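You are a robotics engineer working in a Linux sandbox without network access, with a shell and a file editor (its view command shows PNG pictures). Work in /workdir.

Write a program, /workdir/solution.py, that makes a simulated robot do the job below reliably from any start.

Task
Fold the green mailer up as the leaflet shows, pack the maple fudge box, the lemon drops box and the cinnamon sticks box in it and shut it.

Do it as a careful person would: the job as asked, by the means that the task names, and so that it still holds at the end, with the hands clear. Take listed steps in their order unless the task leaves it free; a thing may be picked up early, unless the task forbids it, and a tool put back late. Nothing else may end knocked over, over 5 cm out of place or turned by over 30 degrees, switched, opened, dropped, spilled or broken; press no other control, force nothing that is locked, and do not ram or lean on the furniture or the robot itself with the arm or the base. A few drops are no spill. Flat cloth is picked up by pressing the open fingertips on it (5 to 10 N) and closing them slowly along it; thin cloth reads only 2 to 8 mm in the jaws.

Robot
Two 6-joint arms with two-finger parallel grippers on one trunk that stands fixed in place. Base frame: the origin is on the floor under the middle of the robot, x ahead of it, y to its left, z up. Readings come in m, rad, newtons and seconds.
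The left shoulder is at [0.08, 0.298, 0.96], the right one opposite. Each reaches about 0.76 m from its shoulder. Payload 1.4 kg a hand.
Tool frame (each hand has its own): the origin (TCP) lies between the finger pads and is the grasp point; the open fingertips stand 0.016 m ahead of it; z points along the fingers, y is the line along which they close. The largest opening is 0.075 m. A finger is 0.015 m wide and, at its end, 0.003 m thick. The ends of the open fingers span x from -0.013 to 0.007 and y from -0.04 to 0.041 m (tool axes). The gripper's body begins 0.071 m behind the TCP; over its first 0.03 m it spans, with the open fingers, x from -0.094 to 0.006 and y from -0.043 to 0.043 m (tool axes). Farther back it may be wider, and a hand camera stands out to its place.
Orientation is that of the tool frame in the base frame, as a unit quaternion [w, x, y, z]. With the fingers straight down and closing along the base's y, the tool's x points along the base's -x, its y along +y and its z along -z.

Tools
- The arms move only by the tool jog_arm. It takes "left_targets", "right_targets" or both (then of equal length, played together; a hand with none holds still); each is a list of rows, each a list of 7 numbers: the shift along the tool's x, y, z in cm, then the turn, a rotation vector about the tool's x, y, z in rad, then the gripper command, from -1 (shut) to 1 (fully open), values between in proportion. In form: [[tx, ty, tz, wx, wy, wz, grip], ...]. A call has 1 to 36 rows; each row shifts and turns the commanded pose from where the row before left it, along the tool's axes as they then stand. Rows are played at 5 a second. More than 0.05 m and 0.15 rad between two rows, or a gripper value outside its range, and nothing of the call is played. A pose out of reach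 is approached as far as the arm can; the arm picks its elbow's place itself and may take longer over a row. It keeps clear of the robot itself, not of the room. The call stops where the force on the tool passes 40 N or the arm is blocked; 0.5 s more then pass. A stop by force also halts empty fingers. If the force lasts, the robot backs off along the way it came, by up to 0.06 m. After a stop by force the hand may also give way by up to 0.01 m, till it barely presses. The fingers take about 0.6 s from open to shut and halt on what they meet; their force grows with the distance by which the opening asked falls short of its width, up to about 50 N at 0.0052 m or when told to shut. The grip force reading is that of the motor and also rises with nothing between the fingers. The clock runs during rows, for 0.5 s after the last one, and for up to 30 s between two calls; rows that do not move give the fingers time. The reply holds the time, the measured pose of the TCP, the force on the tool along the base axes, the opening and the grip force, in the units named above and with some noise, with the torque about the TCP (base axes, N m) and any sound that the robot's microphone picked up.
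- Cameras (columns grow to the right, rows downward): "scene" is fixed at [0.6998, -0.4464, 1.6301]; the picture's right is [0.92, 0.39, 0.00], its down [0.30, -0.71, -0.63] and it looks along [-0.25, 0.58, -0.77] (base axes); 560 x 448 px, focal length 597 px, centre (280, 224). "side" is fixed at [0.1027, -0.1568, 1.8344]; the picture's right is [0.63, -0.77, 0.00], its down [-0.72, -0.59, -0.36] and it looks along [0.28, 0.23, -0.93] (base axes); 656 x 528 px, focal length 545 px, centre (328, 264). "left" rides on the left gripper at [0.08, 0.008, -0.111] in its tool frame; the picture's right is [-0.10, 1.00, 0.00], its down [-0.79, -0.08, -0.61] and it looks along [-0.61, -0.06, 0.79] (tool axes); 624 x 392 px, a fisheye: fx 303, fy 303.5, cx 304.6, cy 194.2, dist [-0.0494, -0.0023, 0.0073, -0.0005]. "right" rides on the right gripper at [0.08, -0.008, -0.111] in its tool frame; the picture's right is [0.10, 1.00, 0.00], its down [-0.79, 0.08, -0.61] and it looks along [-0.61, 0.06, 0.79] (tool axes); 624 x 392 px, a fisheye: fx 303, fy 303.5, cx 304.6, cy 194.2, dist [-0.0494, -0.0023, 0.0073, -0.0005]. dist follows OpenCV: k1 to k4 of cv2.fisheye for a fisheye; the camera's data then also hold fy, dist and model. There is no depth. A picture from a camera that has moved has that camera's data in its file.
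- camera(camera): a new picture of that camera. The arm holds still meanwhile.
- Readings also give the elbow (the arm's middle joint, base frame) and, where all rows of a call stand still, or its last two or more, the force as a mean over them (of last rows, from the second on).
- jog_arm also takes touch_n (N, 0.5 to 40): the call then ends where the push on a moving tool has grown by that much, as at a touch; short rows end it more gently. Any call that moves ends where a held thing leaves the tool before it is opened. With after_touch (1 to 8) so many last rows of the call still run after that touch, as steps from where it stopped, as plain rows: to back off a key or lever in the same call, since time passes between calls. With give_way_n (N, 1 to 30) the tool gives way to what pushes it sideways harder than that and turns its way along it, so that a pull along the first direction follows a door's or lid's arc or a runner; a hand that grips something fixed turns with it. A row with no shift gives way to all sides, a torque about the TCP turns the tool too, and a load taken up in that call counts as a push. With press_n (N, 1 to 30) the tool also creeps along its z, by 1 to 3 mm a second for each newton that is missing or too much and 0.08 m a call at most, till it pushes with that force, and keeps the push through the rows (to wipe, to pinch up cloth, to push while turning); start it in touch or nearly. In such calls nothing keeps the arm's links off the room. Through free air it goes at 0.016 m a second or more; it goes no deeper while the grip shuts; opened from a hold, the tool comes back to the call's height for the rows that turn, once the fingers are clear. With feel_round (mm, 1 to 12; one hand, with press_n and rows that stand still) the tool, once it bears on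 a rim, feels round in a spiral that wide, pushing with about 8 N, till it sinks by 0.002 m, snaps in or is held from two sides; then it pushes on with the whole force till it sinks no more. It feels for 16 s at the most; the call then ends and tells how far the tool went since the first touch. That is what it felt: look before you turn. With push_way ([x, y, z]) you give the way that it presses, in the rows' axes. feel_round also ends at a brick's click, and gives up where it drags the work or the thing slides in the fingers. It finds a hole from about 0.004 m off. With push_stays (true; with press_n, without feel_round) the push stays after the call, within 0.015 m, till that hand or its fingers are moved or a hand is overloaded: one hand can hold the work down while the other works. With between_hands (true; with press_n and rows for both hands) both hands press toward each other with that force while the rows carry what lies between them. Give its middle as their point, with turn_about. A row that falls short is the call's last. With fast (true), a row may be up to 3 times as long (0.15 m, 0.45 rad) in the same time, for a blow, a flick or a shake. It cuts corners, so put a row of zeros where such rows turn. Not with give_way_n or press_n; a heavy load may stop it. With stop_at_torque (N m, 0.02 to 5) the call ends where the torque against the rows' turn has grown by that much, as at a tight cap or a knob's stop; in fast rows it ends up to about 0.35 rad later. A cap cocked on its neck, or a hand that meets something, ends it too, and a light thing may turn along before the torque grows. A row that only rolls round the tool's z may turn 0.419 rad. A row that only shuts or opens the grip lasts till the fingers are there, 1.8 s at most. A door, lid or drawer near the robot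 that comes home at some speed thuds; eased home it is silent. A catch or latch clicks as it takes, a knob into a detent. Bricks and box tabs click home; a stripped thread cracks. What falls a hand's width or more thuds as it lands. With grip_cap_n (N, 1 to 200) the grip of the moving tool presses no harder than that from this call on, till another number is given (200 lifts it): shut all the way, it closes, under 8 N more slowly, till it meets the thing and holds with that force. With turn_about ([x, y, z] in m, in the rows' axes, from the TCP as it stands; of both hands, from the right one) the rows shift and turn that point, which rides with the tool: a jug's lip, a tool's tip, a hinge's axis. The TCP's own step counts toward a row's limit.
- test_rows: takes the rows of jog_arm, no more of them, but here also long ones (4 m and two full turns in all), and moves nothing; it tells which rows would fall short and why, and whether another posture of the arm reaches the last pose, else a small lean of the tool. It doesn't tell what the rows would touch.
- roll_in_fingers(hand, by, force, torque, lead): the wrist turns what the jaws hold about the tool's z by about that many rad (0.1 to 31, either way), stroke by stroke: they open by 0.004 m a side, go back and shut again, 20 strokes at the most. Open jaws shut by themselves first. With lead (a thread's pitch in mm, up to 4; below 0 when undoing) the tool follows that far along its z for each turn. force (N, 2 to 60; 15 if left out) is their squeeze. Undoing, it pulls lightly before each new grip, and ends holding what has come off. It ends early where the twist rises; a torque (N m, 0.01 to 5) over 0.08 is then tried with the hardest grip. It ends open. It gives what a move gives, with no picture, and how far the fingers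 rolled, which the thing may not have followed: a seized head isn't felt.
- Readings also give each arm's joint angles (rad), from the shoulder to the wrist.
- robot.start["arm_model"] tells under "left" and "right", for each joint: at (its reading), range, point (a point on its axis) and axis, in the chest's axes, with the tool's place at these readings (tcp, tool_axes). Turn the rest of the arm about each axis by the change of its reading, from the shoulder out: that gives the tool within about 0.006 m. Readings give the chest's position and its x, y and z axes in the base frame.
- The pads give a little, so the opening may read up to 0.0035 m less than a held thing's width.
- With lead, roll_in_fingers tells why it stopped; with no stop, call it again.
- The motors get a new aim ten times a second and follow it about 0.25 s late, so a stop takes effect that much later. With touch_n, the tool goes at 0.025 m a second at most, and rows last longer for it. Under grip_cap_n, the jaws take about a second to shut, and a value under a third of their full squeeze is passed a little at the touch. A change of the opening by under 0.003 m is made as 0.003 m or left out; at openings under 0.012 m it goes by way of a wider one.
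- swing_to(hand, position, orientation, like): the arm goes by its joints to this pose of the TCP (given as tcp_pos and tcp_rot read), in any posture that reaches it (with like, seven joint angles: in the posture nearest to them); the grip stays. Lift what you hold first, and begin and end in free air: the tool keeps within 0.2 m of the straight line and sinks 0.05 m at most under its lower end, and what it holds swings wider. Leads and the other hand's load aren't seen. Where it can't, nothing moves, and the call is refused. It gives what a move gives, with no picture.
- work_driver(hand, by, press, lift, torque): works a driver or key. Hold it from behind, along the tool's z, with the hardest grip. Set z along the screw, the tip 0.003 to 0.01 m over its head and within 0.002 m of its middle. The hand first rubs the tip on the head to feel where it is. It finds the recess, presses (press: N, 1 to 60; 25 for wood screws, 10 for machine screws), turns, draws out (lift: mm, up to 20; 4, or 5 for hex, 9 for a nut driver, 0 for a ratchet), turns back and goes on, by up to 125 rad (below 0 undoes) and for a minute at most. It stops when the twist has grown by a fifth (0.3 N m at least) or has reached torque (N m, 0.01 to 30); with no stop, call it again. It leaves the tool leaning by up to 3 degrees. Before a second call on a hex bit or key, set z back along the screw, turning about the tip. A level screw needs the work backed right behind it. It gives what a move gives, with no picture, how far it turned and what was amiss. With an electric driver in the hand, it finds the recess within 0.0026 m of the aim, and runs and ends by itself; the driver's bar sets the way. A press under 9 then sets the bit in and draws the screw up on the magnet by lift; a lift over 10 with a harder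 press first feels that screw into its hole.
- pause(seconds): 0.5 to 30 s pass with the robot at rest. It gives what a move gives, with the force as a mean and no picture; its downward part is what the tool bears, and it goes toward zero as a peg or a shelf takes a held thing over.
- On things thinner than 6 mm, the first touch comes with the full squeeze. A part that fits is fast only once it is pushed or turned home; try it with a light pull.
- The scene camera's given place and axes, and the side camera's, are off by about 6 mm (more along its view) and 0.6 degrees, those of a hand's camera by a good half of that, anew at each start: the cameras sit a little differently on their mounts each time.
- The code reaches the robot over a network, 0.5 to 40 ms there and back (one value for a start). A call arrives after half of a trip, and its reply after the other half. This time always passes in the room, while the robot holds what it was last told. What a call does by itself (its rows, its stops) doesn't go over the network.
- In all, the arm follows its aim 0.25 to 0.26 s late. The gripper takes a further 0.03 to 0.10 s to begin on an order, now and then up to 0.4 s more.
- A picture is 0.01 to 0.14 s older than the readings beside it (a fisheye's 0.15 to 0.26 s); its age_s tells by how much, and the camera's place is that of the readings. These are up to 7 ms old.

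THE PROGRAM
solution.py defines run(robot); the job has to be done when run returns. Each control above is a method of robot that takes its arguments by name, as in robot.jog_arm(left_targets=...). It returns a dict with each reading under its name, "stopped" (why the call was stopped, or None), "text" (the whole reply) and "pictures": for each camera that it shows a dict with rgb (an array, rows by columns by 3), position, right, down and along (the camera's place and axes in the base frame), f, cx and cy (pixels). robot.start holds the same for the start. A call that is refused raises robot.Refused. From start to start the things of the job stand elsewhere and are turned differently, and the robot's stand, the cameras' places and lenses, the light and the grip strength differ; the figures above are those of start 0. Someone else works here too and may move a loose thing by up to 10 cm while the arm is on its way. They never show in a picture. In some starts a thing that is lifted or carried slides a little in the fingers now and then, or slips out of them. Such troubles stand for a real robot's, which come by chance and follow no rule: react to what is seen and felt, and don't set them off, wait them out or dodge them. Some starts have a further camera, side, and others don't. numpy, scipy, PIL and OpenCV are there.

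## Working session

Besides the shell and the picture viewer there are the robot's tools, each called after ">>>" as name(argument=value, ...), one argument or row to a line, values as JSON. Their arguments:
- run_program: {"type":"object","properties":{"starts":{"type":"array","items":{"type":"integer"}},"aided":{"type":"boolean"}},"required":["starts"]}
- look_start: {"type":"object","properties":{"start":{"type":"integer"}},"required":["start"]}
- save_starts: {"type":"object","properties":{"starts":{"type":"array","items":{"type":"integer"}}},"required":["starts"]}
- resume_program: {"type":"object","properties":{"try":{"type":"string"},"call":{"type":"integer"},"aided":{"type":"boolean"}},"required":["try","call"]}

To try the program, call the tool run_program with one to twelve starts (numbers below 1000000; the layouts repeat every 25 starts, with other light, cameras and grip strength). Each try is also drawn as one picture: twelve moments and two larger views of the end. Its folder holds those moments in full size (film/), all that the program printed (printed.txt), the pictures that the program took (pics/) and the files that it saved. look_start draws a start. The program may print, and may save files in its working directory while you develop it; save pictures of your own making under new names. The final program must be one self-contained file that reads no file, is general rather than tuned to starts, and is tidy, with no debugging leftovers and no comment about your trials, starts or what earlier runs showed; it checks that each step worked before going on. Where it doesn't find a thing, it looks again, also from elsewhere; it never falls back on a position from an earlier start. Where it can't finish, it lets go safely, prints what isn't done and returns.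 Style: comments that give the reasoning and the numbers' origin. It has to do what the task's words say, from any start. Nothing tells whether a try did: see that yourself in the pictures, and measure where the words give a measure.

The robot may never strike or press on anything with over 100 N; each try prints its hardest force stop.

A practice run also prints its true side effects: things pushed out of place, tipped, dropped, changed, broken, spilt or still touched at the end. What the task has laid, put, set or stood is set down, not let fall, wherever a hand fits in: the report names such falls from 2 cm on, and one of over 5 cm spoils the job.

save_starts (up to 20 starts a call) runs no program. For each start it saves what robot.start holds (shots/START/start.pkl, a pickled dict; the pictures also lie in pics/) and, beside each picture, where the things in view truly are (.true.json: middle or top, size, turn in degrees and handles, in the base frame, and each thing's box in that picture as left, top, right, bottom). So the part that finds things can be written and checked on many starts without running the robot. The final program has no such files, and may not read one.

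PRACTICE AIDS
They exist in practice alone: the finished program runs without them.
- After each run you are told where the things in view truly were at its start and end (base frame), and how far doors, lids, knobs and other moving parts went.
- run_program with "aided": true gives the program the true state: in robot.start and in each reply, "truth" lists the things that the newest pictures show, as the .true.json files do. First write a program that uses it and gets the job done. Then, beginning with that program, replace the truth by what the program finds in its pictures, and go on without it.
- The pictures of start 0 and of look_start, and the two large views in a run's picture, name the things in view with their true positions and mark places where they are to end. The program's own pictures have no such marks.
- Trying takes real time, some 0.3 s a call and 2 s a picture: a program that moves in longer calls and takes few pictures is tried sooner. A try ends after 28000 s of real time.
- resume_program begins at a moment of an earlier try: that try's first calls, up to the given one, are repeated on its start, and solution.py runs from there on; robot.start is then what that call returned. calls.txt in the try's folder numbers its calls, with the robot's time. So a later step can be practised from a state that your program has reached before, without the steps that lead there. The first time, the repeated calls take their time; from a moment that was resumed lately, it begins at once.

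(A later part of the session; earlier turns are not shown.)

```bash
cd /workdir && cat src/n_job.py src/j_shut.py src/d_mailer.py
```

```text
# ------------------------------------------------------------------ the job
class Packer(Hands):
    chance = np.random.default_rng(0)

    def relocate(self, search, things):
        """Slides the mailer to the first place that a search offers and to which there is a way."""
        for _ in range(4):
            self.release()
            plans = (plan_slide(self.room, self.mailer, place) for place in search(self.room, self.mailer, things))
            legs = next((legs for legs in plans if legs is not None), None)
            if legs is None:
                break
            print('relocate', [([s.hand for s in S], *way[-1][:2].round(3).tolist(), round(way[-1][2] / DEG)) for S, way in legs])    #D
            try:
                for strokes, way in legs:
                    self.slide(strokes, way)
                    self.review(strokes[-1].hand, {})
                return True
            except Failed as trouble:
                print(f'While moving the mailer: {trouble}.')
                self.review(strokes[-1].hand, {})
        return False

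    def make_room_for(self, folds):
        """One place for all these folds if there is any, else one for the first few."""
        if not any(self.relocate(folding_places, folds[:n]) for n in sorted({len(folds), (len(folds) + 1) // 2, 1})[::-1]):
            raise NoPlace(f'there is no place at which the {folds[0].name} can be folded')

    def review(self, hand, result):
        """Inspects the mailer; if it is not made out, once more with both hands out of the way."""
        try:
            self.inspect(hand, result)
        except Failed as trouble:
            print(f'While looking: {trouble}.')
            self.hands_off()
            self.inspect(other(hand), result)

    def ready(self, fold, tries):
        """Gives a stroke for a fold, if there is one here; the other hand then holds the mailer, if that is needed."""
        def jobs():    # after some tries, the next best strokes get their turn
            found = fold.jobs(self.mailer.placed())
            for job in found:
                job.cost = job.cost + self.chance.uniform(0, 0.002 * max(tries - 2, 0))
            return found
        if self.holder and fold.holds and other(self.holder.hand) in fold.hands:
            rest = self.bulk(self.holder.hand)
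            for stroke in best_strokes(self.room, jobs(), other(self.holder.hand), self.mailer.place, rest, 3):
                if apart(stroke.bulk(), rest) > 0.012:
                    return stroke
        self.release()
        _, stroke, hold = best_pair(self.room, jobs(), fold.holds and fold.holds(self.mailer.placed()), self.mailer.place, fold.hands)
        if hold:
            self.park(stroke.hand)
            self.grab(hold)
        return stroke

    def make(self, fold, later):
        """Works on a crease until the pictures show it folded."""
        for tries in range(12):
            if fold.done(self.mailer):
                return
            stroke, result = None, {}
            try:
                stroke = self.ready(fold, tries)
                if not stroke:
                    self.make_room_for([fold, *later])
                    continue
                print(f'--- {fold.name} {fold.act} {stroke.hand} {stroke.score * 1000:.0f}')    #D
                result = fold.result
                getattr(self, fold.act)(stroke)
            except NoPlace:
                raise
            except Failed as trouble:
                print(f'While folding the {fold.name}: {trouble}.')
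                result = {} if isinstance(trouble, Moved) else result
            self.review(stroke.hand if stroke else self.free_hands()[0], result)
            if fold.locks and fold.done(self.mailer):
                self.eyes.expect(fold.result, 1)
        if not fold.done(self.mailer):
            raise Failed(f'the {fold.name} does not stay folded')

    def fold_all(self, folds):
        self.make_room_for(folds)
        for k, fold in enumerate(folds):
            self.make(fold, folds[k + 1:])
        self.release()

    def pack(self, box, level):
        for _ in range(10):
            plan = Transfer(self.mailer, box, level).plan(self.room, self.mailer)
            if not plan:
                if not self.relocate(packing_places, self.boxes):
                    break
                continue
            fetch, put, _ = plan
            print(f'--- {box.name} {plan[0].hand} {plan[0].score * 1000:.0f}', plan[2])    #D
            try:
                self.lift_box(fetch, box)
                self.set_box(put, box)
            except Failed as trouble:
                print(f'While packing the {box.name} box: {trouble}.')
                self.unload(fetch, box)
                self.review(fetch.hand, {})
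            self.locate(box)
            if box.packed:
                return
        raise Failed(f'the {box.name} box is not in the mailer')

    def pack_all(self):
        self.relocate(packing_places, self.boxes)
        for level, box in enumerate(self.boxes):
            self.pack(box, level)

    def shut_lid(self):
        self.fold_all(LID)
        for hand in HANDS:
            self.park(hand)
        self.wait(3)    # a lid that is not held by its tuck comes up again
        self.review(HANDS[0], {'lid': self.mailer.angle('lid')})
        self.make(LID[-1], [])

    def hands_off(self):
        """Lets go of everything and takes both hands away."""
        for act in (self.release, *(functools.partial(step, hand) for step in (self.lower_load, self.park) for hand in HANDS)):
            try:
                act()
            except Failed as trouble:
                print(f'While taking the hands away: {trouble}.')


def run(robot):
    packer = Packer(robot)
    steps = [('finding the things', packer.survey), ('calibrating the hands', packer.calibrate),
             ('raising the front wall', lambda: packer.fold_all(FRONT)), ('folding the walls', lambda: packer.fold_all(WALLS)),
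             ('folding the right side', lambda: packer.fold_all(RIGHT_SIDE)), ('packing the boxes', packer.pack_all), ('shutting the lid', packer.shut_lid)]
    try:
        while steps:
            steps[0][1]()
            del steps[0]
        print('The mailer is folded, packed and shut.')
    except Failed as trouble:
        print(f'Stopped, since {trouble}. Not done: {", ".join(name for name, _ in steps)}.')
    packer.hands_off()


# ---------------------------------------------------------------- shutting
def tuck_jobs(m, peak, lean=-62):
    """The jaws take the tuck flap by its edge and fold it; the lid goes back meanwhile, which spares the wrist."""
    jobs, now = [], m.angle('lid')
    for across, first in itertools.product((-75, -60, -45, -30, 30, 45, 60, 75), (10, 35)):
        x, y = np.sign(across) * min(1.5 * abs(across), 30 + abs(across) / 2, 62), np.interp(abs(across), [0, 60, 90], [287, 282, 272])

        def at(a, lid, opening=CARD):
            return gripping(m.bent({'tuck': a, 'lid': lid}), 'tuck', x, y, opening)
        start, end = at(first, now, 0.06).but(point=m.on('tuck', x, y), mailer=m), at(kept(peak), -kept(-lean), 0.06)
        arc = [at(a, np.interp(a, [first, peak], [now, lean])) for a in np.linspace(first, peak, 7)]
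        steps = [start.but(back=0.045, touch=()), start, start.but(opening=CARD, shut=True), *arc,
                 at((peak + kept(peak)) / 2, (lean - kept(-lean)) / 2), end.but(opening=CARD, shut=True), end, end.but(back=0.045)]
        options = np.array([tool_axes(turn(-across * DEG * Z) @ -Y, way * Z) for way in (1, -1)])
        jobs.append(Job(steps, options, 0 * Z, 0.00005 * first))
    return jobs


def wing_jobs(m, side, peak):
    """The side of a finger ploughs a wing in by its edge, where the lever is longest; the hand turns along, and the lid gives way to and fro."""
    s, name, lid = SIDES[side], 'wing ' + side, m.angle('lid')
    options = np.array([hand_axes([-np.sin(inward * DEG), np.cos(inward * DEG), -np.tan(pitch * DEG)], Z, s) @ turn(roll * DEG * Z)
                        for inward in (54, 62, 70) for pitch in (28, 38, 48) for roll in range(0, 360, 20)])
    options = options[(s * options[:, 0, 0] < 0.35) & (s * (turn(-s * 55 * DEG * Z) @ options)[:, 0, 0] < 0.2)]    # a finger's sloping back would catch on the edge

    def at(a, gives=None):
        turned, yields = (np.interp(a, (0, 20, 55, 85, 110, 160), values) for values in ((0, 0, 35, 55, 55, 55), (0, 14, 12, 3, -5, -12)))
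        return pushing(m.bent({name: a, 'lid': lid + (yields if gives is None else gives)}), name, s * 144, 186, swing=turn(-s * turned * DEG * Z))
    now, rest = m.angle(name), kept(peak)
    arc = [at(a) for a in np.linspace(now, peak, 2 + int((peak - now) / 20))]
    start, end = at(now - 12).but(mailer=m, aside=s * 0.01 * X, touch=()), at(rest, -4).but(aside=s * 0.018 * X, touch=())
    steps = [start.but(back=0.03, aside=s * 0.025 * X), start, *arc, at((peak + rest) / 2, -8), at(rest, -4), end, end.but(back=0.045)]
    return [Job(steps, options, SHUT_TIP - 0.028 * Z, 0.003 * options[:, 2, 2] ** 2 + 0.002 * np.abs(options[:, 1, 2]))]


def front_wall_jobs(m):
    """A wall that still leans out may be bent upright by the grip, which keeps the hand off the trunk."""
    options, jobs, now = family(Z, range(-50, 51, 10), [0], Y), [], m.angle('front')
    for x, bend in itertools.product((-50, 50), {0, max(0, 92 - now) * (now < 82)}):
        down = gripping(m.bent({'front': now + bend}), 'front', x, -114, force=-6 * Z)
        around = down.but(opening=0.03 + 0.0016 * bend, force=0 * Z, shut=False, mailer=m)
        jobs.append(Job([around.but(point=down.point + 0.055 * down.mailer.way('front'), touch=()), around, down], options, 0 * Z,
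                        0.003 * np.abs(options[:, 0, 2]) + 0.0002 * bend))
    return jobs


def side_wall_jobs(m):
    return [job for side in SIDES if m.angle('outer ' + side) > 80 for job in wall_jobs(m, side)]


def handle_jobs(m):
    """The flat blank is dragged under pressing fingertips; a raised wall is a handle."""
    if m.flat():
        return press_jobs(m, [(0, 0), (-130, 0), (130, 0), (0, 92), (0, 190), (200, 0), (-200, 0)])
    return side_wall_jobs(m) + front_wall_jobs(m)


def shut_jobs(m):
    """The front finger of the open hand draws the lid forward by the tuck and folds that in; the rear finger then presses the lid down.

    Below 62 degrees the tuck would spring out of the thumb notch, so the jaws let it go in small steps while the lid is kept down."""
    options, lid, tuck = family(Y, range(-30, 31, 10), [0]), m.angle('lid'), m.angle('tuck')

    def at(lid, tuck, squeeze=0.0, opening=None):
        bent, swing = m.bent({'lid': lid, 'tuck': tuck}), turn(np.interp(lid, (-38, 35, 70, 90), (5, 12, 21, 12)) * DEG * X)
        front, rear = bent.on('tuck', 0, np.interp(lid, (48, 58, 70), (279, 275, 267)), -1.5), bent.on('lid', 0, 200, -1.5)
        force = -np.interp(lid, (25, 70), (0, 6)) * Z    # what the lid's crease takes
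        if opening is None:
            across = (rear - front) @ bent.face('lid') / (swing @ Y @ bent.face('lid'))
            return Step(front, FULL_OPEN + squeeze * (across - FULL_OPEN), bent, ('tuck', 'lid', 'front'), swing=swing, force=force)
        span, force = opening * swing @ Y, 8 * unit(bent.face('lid') - Z)
        return Step(rear - span, opening, bent, ('tuck', 'lid', 'front'), swing=swing, force=force, torque=np.cross(span, force))
    first = np.clip(lid, 5, 35)    # a lid that has been down before stands farther forward
    arc = [at(*key) for key in ((lid, tuck), ((lid + first) / 2, (tuck + 88) / 2), (first, 88), ((first + 35) / 2, 98, 0.5),
                                (35, 110, 1), (48, 114, 1), (58, 114, 1), *[(70, 112, 1)] * 3)]
    down = [at(a, b, opening=mm / 1000) for a, b, mm in ((70, 110, 48), (70, 105, 52), (71, 102, 56), (72, 101, 60), (74, 99, 65),
                                                         (77, 97, 70), (82, 94, 75), (90, 90, 75))]
    start = at(lid, tuck - 18).but(mailer=m, touch=(), force=0 * Z)
    steps = [start.but(back=0.04), start, *arc, *down, down[-1].but(back=0.06, force=0 * Z, torque=0 * Z)]
    return [Job(steps, options, finger_tips(options, -Y) + lowest_corner(options), 0.00005 * from_upright(options))]


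# -------------------------------------------------------------- the mailer
# The blank's cut, measured on hand-camera pictures (mm; x to its right, y to its lid).
# Each panel: its parent, a point of its crease, the way it points, and its outline.
TABLE, CARD, WALL = 0.75, 0.003, 0.0097
SIDES = {'L': -1, 'R': 1}


def cut_blank():
    def both(half):
        return half + [(-x, y) for x, y in half[::-1]]
    ear = [(90, 59), (140, 59), (143, 62), (143, 109.5), (118, 123.7), (90, 125)]
    wing = [(82, 128.5), (99.3, 134.1), (113.5, 142.8), (129.3, 157.7), (144.4, 177), (144.4, 209.6), (82, 231.8)]
    cut = {'floor': (None, (0, 0), (0, 1), both([(93.3, -56.6), (93.3, 56.6)])),
           'front': ('floor', (0, -56.6), (0, -1), both([(90, -127.5), (90, -56.6)])),
           'back': ('floor', (0, 56.6), (0, 1), both([(90, 56.6), (90, 127.4)])),
           'lid': ('back', (0, 127.4), (0, 1), both([(82, 127.4), (82, 237)])),
           'tuck': ('lid', (0, 237), (0, 1), both([(77.7, 237), (77.7, 279), (74.5, 291), (65.7, 299.9), (53.7, 303.1)]))}
    for side, s in SIDES.items():
        for name, parent, at, outline in (
                ('front ear', 'front', 90, [(x, -y) for x, y in ear]), ('back ear', 'back', 90, ear),
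                ('wing', 'lid', 82, wing),
                ('outer', 'floor', 93.3, [(93.3, -58.2), (164.3, -58.2), (164.3, 58.2), (93.3, 58.2)]),
                ('top', 'outer ' + side, 164.3, [(164.3, -54), (171, -54), (171, 54), (164.3, 54)]),
                ('inner', 'top ' + side, 171, [(171, -54), (240.7, -51), (240.7, 51), (171, 54)])):
            cut[f'{name} {side}'] = (parent, (s * at, 0), (s, 0), [(s * x, y) for x, y in outline])
    return cut


class Panel:
    def __init__(self, parent, crease, way, outline):
        self.parent, self.crease, self.way = parent, np.r_[crease, 0] / 1000, np.r_[way, 0.0]
        self.axis = np.cross(self.way, Z)
        self.corners = np.c_[outline, np.zeros(len(outline))] / 1000
        self.edges = np.roll(self.corners, -1, 0) - self.corners
        self.middle = self.corners.mean(0)
        normals = unit(np.cross(self.edges, Z))
        self.normals = normals * np.sign(dot(normals, self.corners - self.middle))[:, None]
        self.limits = dot(self.normals, self.corners)
        self.rim = np.vstack([a + e * np.arange(0, 1, 1 / np.ceil(np.linalg.norm(e) / 0.008))[:, None]
                              for a, e in zip(self.corners, self.edges)])

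    def outside(self, flat):
        return (self.normals @ flat.reshape(-1, 3).T - self.limits[:, None]).max(0).reshape(flat.shape[:-1])


PANELS = {name: Panel(*v) for name, v in cut_blank().items()}
CREASES = list(PANELS)[1:]
INDEX = {name: 6 + k for k, name in enumerate(CREASES)}
SUBTREE = {name: [name] for name in PANELS}    # each panel with all that hangs on it
for _name in CREASES[::-1]:
    SUBTREE[PANELS[_name].parent] += SUBTREE[_name]
TRAY = np.array([0.096, 0.06, 0.075])    # half length, half width and height with the walls up


class Mailer:
    """Its state: the floor's shift and turn (x, y, z, tilt, tilt, yaw) and each crease's angle."""

    def __init__(self, state):
        self.state = np.array(state, float)
        self.yaw, self.place = self.state[5], self.state[[0, 1, 5]]
        self.axes = turn(self.yaw * Z)
        self.origin = np.r_[self.state[:2], TABLE]
        self.frames = {'floor': (turn([*self.state[3:5], 0]) @ self.axes, self.origin + (self.state[2] + CARD / 2) * Z)}
        for name in CREASES:
            panel = PANELS[name]
            R, t = self.frames[panel.parent]
            folded = R @ turn(panel.axis * self.state[INDEX[name]])
            self.frames[name] = folded, t + (R - folded) @ panel.crease

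    def angle(self, name):
        return self.state[INDEX[name]] / DEG

    def flat(self):
        """No wall stands up yet that could serve as a handle."""
        return self.angle('front') < 50

    def bent(self, angles):
        state = self.state.copy()
        for name, angle in angles.items():
            state[INDEX[name]] = angle * DEG
        return Mailer(state)

    def placed(self, place=(0, 0, 0)):
        """The same shape, level on the table at another x, y and yaw; at zero, in its own frame."""
        return Mailer([*place[:2], 0, 0, 0, place[2], *self.state[6:]])

    def at(self, x, y, z):
        """A point given in mm from the floor's middle, z from the table."""
        return self.origin + self.axes @ [x, y, z] / 1000

    def on(self, name, x, y, z=0):
        """A point of a panel, given in mm as on the flat blank, z from the card's middle."""
        R, t = self.frames[name]
        return t + R @ [x, y, z] / 1000

    def way(self, name):
        return self.frames[name][0] @ PANELS[name].way

    def face(self, name):
        """The normal of the panel's inner face, which is up on the flat blank."""
        return self.frames[name][0][:, 2]

    def hinge(self, name):
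        return self.frames[name][0] @ PANELS[name].axis

    def gap(self, points, names):
        columns = points.reshape(-1, 3).T
        gap = np.full(columns.shape[1], 1.0)
        for name in names:
            (R, t), panel = self.frames[name], PANELS[name]
            ways = np.vstack([panel.normals, Z]) @ R.T
            d = ways @ columns - (ways @ t + np.r_[panel.limits, 0])[:, None]
            a, b = d[:-1].max(0), np.abs(d[-1]) - CARD / 2
            gap = np.minimum(gap, np.sqrt(np.maximum(a, 0) ** 2 + np.maximum(b, 0) ** 2) + np.minimum(np.maximum(a, b), 0))
        return gap.reshape(points.shape[:-1])

    def rims(self, names=PANELS):
        return np.vstack([PANELS[name].rim @ self.frames[name][0].T + self.frames[name][1] for name in names])
```

```bash
cd /workdir && cat src/l_watch.py && sed -n 1,95p src/h_jobs.py
```

```text
# ------------------------------------------------------------------ looking
FIXED = ('scene', 'side')
# High postures from which the hands' cameras sweep the table: azimuth and wrist pitch of the left arm.
LOOK_ROUND = [((0.5, 1.3), (-0.4, 1.3)), ((1.1, 1.1), (0.05, 0.9))]


class Watcher(Worker):
    """Keeps track of where things are."""

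    def __init__(self, robot):
        super().__init__(robot)
        self.boxes = [Box(name) for name in BOXES]

    def look_round(self, postures):
        views = []
        for hand, s in zip(HANDS, (1, -1)):
            self.park(other(hand))
            for azimuth, pitch in postures:
                self.travel(hand, np.r_[s * azimuth, PARK[hand][1:3], pitch, 0, 0])
                views += self.views([hand])
            self.park(hand)
        return self.views(FIXED) + views

    def adopt(self, views, reach, yaws):
        """Searches each view for the mailer, and fits them one by one, the clearest first. Gives those that fit."""
        finds = [find_mailer([view], self.mailer, reach, yaws) for view in views]
        order, fitting = np.argsort([-score for score, _ in finds]), []
        for k, value, size in zip((0, 1, 5), finds[order[0]][1], (0.02, 0.02, 0.1)):
            self.eyes.reset(k, value, size)
        for k in order:
            fit = self.eyes.fit([views[k]])
            if fit.matches and fit.found.sum() > 40:
                self.eyes.accept(fit.state, fit.spread)
                fitting.append(views[k])
        for view in views:
            view.place(self.eyes.state)
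        return fitting

    def survey(self):
        """Finds the blank, the leaflet, the boxes on their board and the table's edge."""
        views = []
        self.eyes.reset(0, 0.4, 0.4)    # the middle of what the arms can reach
        for postures in LOOK_ROUND:
            views += self.look_round(postures)
            if len(self.adopt(views, 0.45, np.arange(-180, 180, 8) * DEG)) < 2:
                continue
            mailer = self.mailer
            seen, leaflet = find_leaflet(views, mailer)
            _, near = max((find_box(views, box, mailer.place, 0.55, [ON_BOARD]) for box in self.boxes[1:]), key=lambda found: found[0])
            _, board = find_board(views, near)
            finds = [find_box(views, box, board, 0.16, [ON_BOARD]) for box in self.boxes]
            print('survey', round(seen, 2), [round(f[0], 2) for f in finds])    #D
            if min(seen, *(score for score, _ in finds)) > 0.6:
                break
        else:
            raise Failed('the mailer, its leaflet or a box is not to be seen')
        half = np.array([*BOARD[:2], 0]) / 2 + [0.003, 0.003, 0]
        self.room.blocks.update(leaflet=leaflet_block(leaflet), board=(np.r_[board[:2], TABLE], axes_of(board), -half, half + BOARD[2] * Z))
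        for box, (_, place) in zip(self.boxes, finds):
            self.put(box, place)
        # the board lies square to the table, and the leaflet faces the front edge
        self.room.edges = find_table_edges(views, mailer, board[2] + np.pi * round((leaflet[2] - board[2]) / np.pi))
        self.room.cleared = mailer.place

    def stack_top(self, box):
        return TABLE + CARD + BOX_HEIGHT * sum(b.packed for b in self.boxes if b is not box)

    def put(self, box, place):
        """Notes where a box is, which also tells what it lies on."""
        middle, (origin, axes, low, high) = np.r_[place[:2], TABLE + 0.001], self.room.blocks['board']
        box.packed = box_gap(middle, -TRAY * [0.6, 0.6, 0], TRAY * [0.6, 0.6, 1], self.mailer.origin, self.mailer.axes) < 0
        box.place, box.bottom = place, self.stack_top(box) if box.packed else ON_BOARD if box_gap(middle, low, high, origin, axes) < 0 else TABLE
        self.room.blocks[box.name] = box.block()
        if box.packed:
            del self.room.blocks[box.name]

    def calibrate(self):
        """Close views of the flat blank tell each camera's seat on its hand, and how far the joints are from their readings."""
        for hand in HANDS:
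            seated = False
            for x, y, spare in ((0, 60, False), (0, 130, True), (0, 0, True), (-110, -60, False), (110, -60, False)):
                if not (seated and spare) and self.view_from([hand], self.mailer.at(x, y, 0), [0.2, 0.23], *(() if x else (-0.1, 0.015))):
                    views = self.views([hand])
                    seated = seated or self.eyes.fit_fingers(views[0])
                    if not self.check(views):
                        self.inspect(hand, {})
            print('fingers', hand, seated)    #D
            self.park(hand)

    def check(self, views):
        """Corrects the arms and the mailer by pictures, if they show it about where it should be."""
        self.eyes.loosen(0.0007, 0.2)
        fit = self.eyes.fit(views)
        if fit.matches:
            self.eyes.accept(fit.state, fit.spread)
        return fit.matches

    def aim(self, stroke):
        """Has a look from where the hand is, and aims its stroke anew."""
        views = self.views([stroke.hand])
        seen = self.check(views) or self.check(views + self.views(FIXED))
        if not seen or np.abs((self.mailer.place - stroke.place) / [0.015, 0.015, 0.08]).max() > 1:
            raise Moved('the mailer is not where it was')
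        stroke.place = self.mailer.place

    def take(self, stroke):
        self.begin(stroke)
        self.aim(stroke)

    def judge(self, views, result):
        """The best fit among the shapes between the last known one and that which a stroke should have left."""
        before, fits = {name: self.mailer.angle(name) for name in result}, []
        span = max([abs(result[name] - before[name]) for name in result], default=0)
        for share in np.linspace(1, 0, 1 + int(np.ceil(span / 22))):
            guess = self.eyes.fork()
            for name in result:
                size = 0.5 if name.startswith('top') else np.clip(abs(result[name] - before[name]) / 2, 4, 10)
                guess.expect({name: before[name] + share * (result[name] - before[name])}, size)
            guess.rest(self.holder)
            fits.append(guess.fit(views))
            fits[-1].score += 5 * (share == 1)    # most strokes do what they should
            if fits[0].matches and all(map(fits[0].sure_of, list(result)[:1])):
                break
        return max(fits, key=lambda fit: fit.score)

    def inspect(self, hand, result):
        """Sees how the mailer stands after a stroke: first from where the hand is, then from better places."""
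        self.eyes.stir(result)
        known, main, best = self.eyes, list(result)[:1], None
        for k, aim in enumerate((None, 0.2, 0.45, 0.05)):
            if best:
                self.eyes = known.fork()    # the arm goes round the likeliest shape
                self.eyes.state[MAILER] = best.state[MAILER] if best.matches else self.mailer.bent(result).state
                target = np.mean([self.mailer.on(name, *1000 * PANELS[name].middle) for name in (*main, *main, 'floor')], 0)
                try:
                    hand = self.view_from(self.free_hands(), target, [0.25, 0.3], aim, 0.01) or hand
                finally:
                    self.eyes = known
            if not (best and best.matches):
                fixed = self.views(FIXED)
            views = fixed + self.views([hand])
            best = self.judge(views, result)
            if not best.matches:
                best = max(best, self.find_again(views, result), key=lambda fit: fit.score)
            self.judged(k, best, main)    #D
            if best.matches and (k > 1 or all(map(best.sure_of, main))):
                return self.eyes.accept(best.state, best.spread)
        raise Failed('the mailer is not to be recognised')

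    def find_again(self, views, result):
        """Searches as far round the mailer's last place as someone may have moved it."""
        known, fits = self.eyes, []
        for shape in (known.mailer, known.mailer.bent(result))[:1 + bool(result)]:
            for view in views:
                view.place(known.state)
            self.eyes = known.fork()
            self.eyes.moved_to(find_mailer(views, shape, 0.15, shape.yaw + np.arange(-48, 49, 6) * DEG)[1])
            fits.append(self.judge(views, result))
            self.eyes = known
        return max(fits, key=lambda fit: fit.score)

    def locate(self, box):
        """Looks for a box where it should be, then as far round as it may have been moved, then all over the table."""
        for reach in (0.03, 0.15, 0.5):
            if reach > 0.2:
                views = self.look_round(LOOK_ROUND[0])
            else:
                hand = self.view_from(HANDS, np.r_[box.place[:2], box.bottom], [0.25 + reach / 2, 0.3 + reach / 2], 0.2, 0.02)
                views = self.views([hand, *FIXED])
            score, place = find_box(views, box, box.place, reach, [box.bottom] if reach < 0.1 else [TABLE, ON_BOARD, self.stack_top(box)], self.room)
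            print('   locate', box.name, reach, round(score, 2))    #D
            if score > 0.5:
                break
        else:
            raise Failed(f'the {box.name} box is not to be seen')
        self.put(box, place)

    def aim_at(self, box, stroke):
        """Has a look from above a box, and aims the stroke anew."""
        views = self.views([stroke.hand])
        score, place = find_box(views, box, box.place, 0.11, [box.bottom], self.room)
        score, place = fit_box(views[0], box, place if score > 0.55 else box.place)
        place[2] += np.pi * round((stroke.place[2] - place[2]) / np.pi)
        self.aimed(box, score, place)    #D
        if score < 0.15 or np.linalg.norm((place - stroke.place) / [0.028, 0.028, 0.3]) > 1:
            raise Moved('it is not where it was')
        box.place = stroke.place = place


# ------------------------------------------------------- the folding strokes
# A crease keeps two thirds of what it was bent beyond 16 degrees, once it has been held
# there for a few seconds. So a wall that is to stand upright is folded nearly flat.
def kept(peak):
    return 0.665 * (peak - 16)


SHUT_TIP = TIP * Z
PINCH_ROLL, OVER_ROLL = 50, 46    # as far as the hand can roll before it meets the table, open and shut
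PINCH_PRESS = 18    # N; the fingertip on the crease must not slide while the other one pulls with 9 N


def from_upright(options):
    return np.arccos(np.clip(-options[:, 2, 2], -1, 1)) / DEG


def finger_tips(options, way):
    """Tool points on the tip of that finger which lies in a given direction."""
    return np.sign(options[:, :, 1] @ way)[:, None] * Y + TIP * Z


def lowest_corner(options):
    return 0.005 * np.clip(-20 * options[:, 2, :1], -1, 1) * X


def pinch_jobs(m, name, spots, touch, over=False):
    """One fingertip stands on a crease, the other takes the panel's edge; the hand then rolls about the crease."""
    way, hinge = PANELS[name].way, PANELS[name].axis
    options = turn(-hinge * 2.3 * DEG) @ family(way, (-8, 0, 8), [0])    # the outer tip is lower by the card's thickness
    tips = finger_tips(options, -way) + lowest_corner(options)
    jobs = []
    for x, y in spots:
        anchor = m.at(x, y, 3)
        steps = [Step(anchor, 0.068, m.bent({name: a}), touch, swing=turn(hinge * a * DEG), force=-force * Z)
                 for a, force in ((0, PINCH_PRESS), (PINCH_ROLL / 2, 11), (PINCH_ROLL, 10))]
        if over:    # the panel ends between the shut jaws, and is folded on from there
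            steps += [Step(anchor - 0.002 * way, CARD, m.bent({name: 90 + OVER_ROLL}), touch, swing=turn(hinge * OVER_ROLL * DEG), force=-8 * Z),
                      Step(anchor - 0.006 * way, 0.04, m.bent({name: 80}), touch, back=0.085)]
        else:
            steps += [Step(anchor + 0.03 * Z - 0.02 * way, FULL_OPEN, m.bent({name: kept(PINCH_ROLL)}), swing=steps[-1].swing)]
        jobs.append(Job([Step(anchor + 0.025 * Z, FULL_OPEN, m), *steps], options, tips, 0.0003 * np.abs(options[:, :, 2] @ hinge) / DEG))
    return jobs


LEVEL_TIPS = np.concatenate([family(turn(a * DEG * Z) @ X, range(-40, 41, 10), [0]) for a in range(0, 180, 15)])


def press_jobs(m, spots):
    """Both fingertips press a flat part of the card on the table."""
    flat = [name for name in PANELS if m.face(name)[2] > 0.99 and m.on(name, *1000 * PANELS[name].middle)[2] < TABLE + 0.008]
    return [Job([Step(m.at(x, y, 50), 0.07, m), Step(m.at(x, y, 3), 0.07, m, (*flat, 'table'), force=-18 * Z)],
                LEVEL_TIPS, SHUT_TIP + lowest_corner(LEVEL_TIPS), 0.00005 * from_upright(LEVEL_TIPS)) for x, y in spots]


def hold_jobs(m, s):
    """The far end of a side strip is out of the other hand's way."""
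    return press_jobs(m.bent({'inner L': 0, 'inner R': 0, 'top L': 0, 'top R': 0}), [(s * 200, 0), (s * 190, 15)])


def pushing(m, name, x, y, opening=0.0, touch=(), **more):
    """The fingertip on a panel's outer face, but never in the table."""
    point = np.maximum(m.on(name, x, y, -1.5), [-9, -9, TABLE + 0.006])
    return Step(point, opening, m, (name, 'table', *touch), (PANELS[name], *m.frames[name]), **more)


def gripping(m, name, x, y, opening=CARD, **more):
    """The jaws on both faces of a panel; the options are given as on the flat blank."""
    return Step(m.on(name, x, y), opening, m, (name,), swing=m.frames[name][0], shut=opening == CARD, **more)


def back_jobs(m, peak):
    """The lid covers the back wall from behind, so a wing serves as the handle that swings both over."""
    jobs, now = [], m.angle('back')
    for (side, s), (first, last) in itertools.product(SIDES.items(), ((20, -12), (35, -20))):
        wing = 'wing ' + side

        def at(a, bend, opening=CARD, **more):
            return gripping(m.bent({'back': a, 'lid': np.interp(a, [now, 60], [m.angle('lid'), -20]), wing: bend}), wing, s * 130, 193, opening, **more)
        start, end = at(now, first, 0.07).but(mailer=m), gripping(m.bent({'back': kept(peak)}), wing, s * 130, 193, 0.07)
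        arc = [at(a, np.interp(a, [50, 120], [first, last])) for a in np.linspace(now, peak, 9)]
        steps = [start.but(back=0.05, touch=()), start, *arc, at((peak + kept(peak)) / 2, last / 2), end.but(opening=CARD, shut=True), end, end.but(back=0.05)]
        options = np.array([tool_axes(turn(s * a * DEG * Z) @ (-s * X), way * Z) for a in range(-10, 51, 10) for way in (1, -1)])
        jobs.append(Job(steps, options, 0 * Z, 0.0001 * (first - 20)))
    return jobs


def lid_jobs(m, peak, slope=92):
    """From above, the grip on a wing can bear down hard enough to fold the back wall nearly flat."""
    jobs, now, rest = [], m.angle('back'), kept(peak)
    for side, s in SIDES.items():
        wing = 'wing ' + side

        def at(a, opening=CARD, force=0):
```

```bash
cd /workdir && cat src/b_move.py; cat src/x_run.py; cat nn.sh
```

```text
# ------------------------------------------------------------------ motion
# Each joint stops short of its aim by a dead band (friction over stiffness), so the
# aim is led by that much in the way the joint moves. A wanted push F is asked for as
# the joint deflection J'F / stiffness, which presses without dragging the tip along.
DEAD_BAND = np.array([7.5, 4, 9.6, 11.5, 12, 11.4]) / 1000    # measured by moving to and fro; it grows
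DEAD_BAND_RISE = np.array([0, 53, 20, 66, 200, 0]) / 1000    # by this for each metre of the hand's lever on a joint
PLAY = np.array([2, 0, 0, 6, 6, 9]) / 1000    # a link trails its motor by this much more
SAG = np.array([0, 0.002, 0.005, 0, 0, 0])
STIFFNESS = np.array([80, 80, 80, 10, 10, 10.])
TRIM = np.array([3, 4, 3, 1.8, 1.5, 1.0]) / STIFFNESS    # torques for about 8 N at the fingertips
FULL_OPEN = 0.075
NO_FORCE = np.zeros(6)    # force, and torque about the TCP


def between(a, b, step, angle, least=1):
    """Poses after a, up to b, along the straight line."""
    w = turn_of(a[1].T @ b[1])
    n = int(max(least, np.ceil(np.linalg.norm(b[0] - a[0]) / step), np.ceil(np.linalg.norm(w) / angle)))
    return [(a[0] + (b[0] - a[0]) * k / n, a[1] @ turn(w * k / n)) for k in range(1, n + 1)]


def most_press(hand, q):
    """The hardest downward push at a posture: an arm that is 0.1 m short of its aim counts as blocked."""
    J = jacobian(hand, q)[:3]
    return 0.075 / np.linalg.norm(J @ (J[2] / STIFFNESS))


def camera_pose(picture):
    axes = np.array([picture[k] for k in ('right', 'down', 'along')]).T
    return np.array(picture['position']), Rotation.from_matrix(axes).as_matrix()


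class Arm:
    """What one arm was last told, and what it was meant to do by that."""

    def __init__(self, hand, reading):
        self.hand, self.opening = hand, FULL_OPEN
        self.lost = False    # a row fell short, so the robot's commanded pose may not be the one sent
        self.carried = None    # points of the box in its jaws, in tool axes
        self.error = np.zeros(6)    # true joint angles less those read
        self.read(reading)
        self.restart()
        if hand in reading.get('pictures', ()):
            (p, R), (eye, axes) = self.pose_read, camera_pose(reading['pictures'][hand])
            self.seat = R.T @ (eye - p), R.T @ axes    # of the hand's camera

    def read(self, reading):
        w, x, y, z = reading[self.hand + '_tcp_rot']
        self.pose_read = (np.array(reading[self.hand + '_tcp_pos']), Rotation.from_quat([x, y, z, w]).as_matrix())
        self.q_read = inverse(self.hand, *self.pose_read)
        self.width = reading[self.hand + '_grip_width']
        self.load = np.array(reading[self.hand + '_contact_force'])

    def restart(self):
        """At the start and after a stop, the robot counts rows from where the tool stands."""
        self.sent, self.aim = self.pose_read, self.q_read
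        self.lead, self.trim, self.force = np.zeros(6), np.zeros(6), NO_FORCE
        self.wanted = self.pose()

    def slack(self):
        return PLAY * self.lead

    def joints(self):
        return self.q_read + self.error - self.slack()

    def pose(self):
        return forward(self.hand, self.joints())[:2]

    def correct(self, gain=0.8, most=1.0):
        """Adds what the joints fell short by to their aim: called often, this stiffens the arm up to a limit."""
        miss = inverse(self.hand, *self.wanted) - self.joints()
        miss[np.abs(miss) < [0.001, 0.001, 0.0015, 0.003, 0.003, 0.006]] = 0    # under 0.5 mm at the fingertips
        limit = TRIM * [most, most, most, 1, 1, 1]    # a wrist that is asked for more counts as blocked
        self.trim = np.clip(self.trim + gain * miss, -limit, limit)
        self.lead += 0.5 * np.abs(np.sign(miss)) * (np.sign(miss) - self.lead)    # half the way only, so as not to overshoot

    def rows(self, p, R, opening, force):
        """The jog rows that bring the tool to a true pose, pushing with a force."""
        q = inverse(self.hand, p, R) - self.error
        aim = q + jacobian(self.hand, q).T @ force / STIFFNESS
        _, axes, at, about = forward(self.hand, q)
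        band = DEAD_BAND + DEAD_BAND_RISE * np.abs(np.cross(about, at[4] + 0.04 * axes[:, 2] - at)[:, 2])
        self.lead = np.clip(self.lead + 3 * (aim - self.aim) / band, -1, 1)
        self.aim, self.wanted, self.opening, self.force = aim, (p, R), opening, force
        goal = forward(self.hand, np.clip(aim + self.trim + band * self.lead + self.slack() - SAG, Q_LOW, Q_HIGH))[:2]
        rows = []
        for p1, R1 in between(self.sent, goal, 0.049, 0.149):
            p0, R0 = self.sent
            rows.append([*(100 * R0.T @ (p1 - p0)).tolist(), *turn_of(R0.T @ R1).tolist(),
                         float(np.clip(2 * opening / FULL_OPEN - 1, -1, 1))])
            self.sent = p1, R1
        return rows

    def line(self, p=None, R=None, opening=None, force=NO_FORCE, step=0.03, least=1, start=None, evenly=False):
        """Waypoints along a straight line, with the force changing evenly."""
        p0, R0, open0, f0 = start or (*self.wanted, self.opening, self.force)
        poses = between((p0, R0), (p0 if p is None else p, R0 if R is None else R), step, 0.1, least)
        opening = open0 if opening is None else opening
        shares = np.arange(1, len(poses) + 1) / len(poses)
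        return [(*pose, open0 + (opening - open0) * (k if evenly else 1), f0 + (force - f0) * k) for k, pose in zip(shares, poses)]


class Body:
    def __init__(self, robot):
        self.robot, self.reply, self.clicks, self.stopped = robot, robot.start, 0, None
        self.arms = {hand: Arm(hand, robot.start) for hand in HANDS}

    def call(self, control, **arguments):
        try:
            self.reply = getattr(self.robot, control)(**arguments)
        except self.robot.Refused as reason:
            raise Failed(f'{control} was refused ({reason})') from reason
        self.clicks += str(self.reply.get('heard')).count('click')
        for arm in self.arms.values():
            arm.read(self.reply)
        return self.reply

    def wait(self, seconds):
        self.call('pause', seconds=seconds)

    def play(self, paths, **options):
        """Plays waypoints of one or both hands; the shorter list waits at its end."""
        n, self.stopped = max(map(len, paths.values())), None
        rows = {hand: [] for hand in paths}
        for k in range(n):
            new = {hand: self.arms[hand].rows(*path[min(k, len(path) - 1)]) for hand, path in paths.items()}
            for hand, r in new.items():
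                rows[hand] += r + [[0.0] * 6 + r[-1][6:]] * (max(map(len, new.values())) - len(r))
        for k in range(0, max(map(len, rows.values())), 36):
            self.call('jog_arm', **{hand + '_targets': r[k:k + 36] for hand, r in rows.items()}, **options)
            for hand in paths:
                self.arms[hand].lost |= any(key.startswith(hand + ' hand out of reach') for key in self.reply)
            self.played(paths)    #D
            if self.reply['stopped']:
                reason = self.reply['stopped']
                self.resume([hand for hand in HANDS if hand not in paths])
                self.stopped = reason
                return False
            if any(self.arms[hand].lost for hand in paths):
                for hand in paths:
                    if self.arms[hand].lost:
                        self.recover(hand)
                return False
        return True

    def resume(self, resting):
        """A stop takes the push off both arms; a resting hand that held the mailer down presses again."""
        pushes = {hand: (*arm.wanted, arm.opening, arm.force) for hand, arm in self.arms.items() if hand in resting and arm.force.any()}
        for arm in self.arms.values():
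            arm.restart()
        for hand, push in pushes.items():
            any(self.move(hand, *push, least=3) for _ in range(3))

    def recover(self, hand):
        """Makes the commanded pose a known one again, by swinging to where the tool is."""
        arm = self.arms[hand]
        try:
            self.call('swing_to', hand=hand, position=self.reply[hand + '_tcp_pos'], orientation=self.reply[hand + '_tcp_rot'],
                      like=self.reply[hand + '_joint angles'])
        except Failed as trouble:
            print('refused', trouble)    #D
            return    # the arm stays marked, and is tried again before its next way
        arm.restart()
        arm.lost = False

    def move(self, hand, p=None, R=None, opening=None, force=NO_FORCE, step=0.03, least=1, **options):
        return self.play({hand: self.arms[hand].line(p, R, opening, np.asarray(force, float), step, least)}, **options)

    def picture(self, camera):
        return self.robot.camera(camera=camera)['pictures'][camera]
# nn.sh run:start fromCKPT toCKPT [maxlines]  (arc lines dropped unless A=1)
D=$(python -c "from sheet import rdir;print(rdir('$1'))")
awk -v a="CKPT $2 " -v b="CKPT $3 " 'index($0,a)==1{f=1} index($0,b)==1{f=0} f' $D/notes.txt | { if [ -z "$A" ]; then grep -v " arc: "; else cat; fi; } | cut -c1-175 | head -${4:-200}cat: src/x_run.py: No such file or directory
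```

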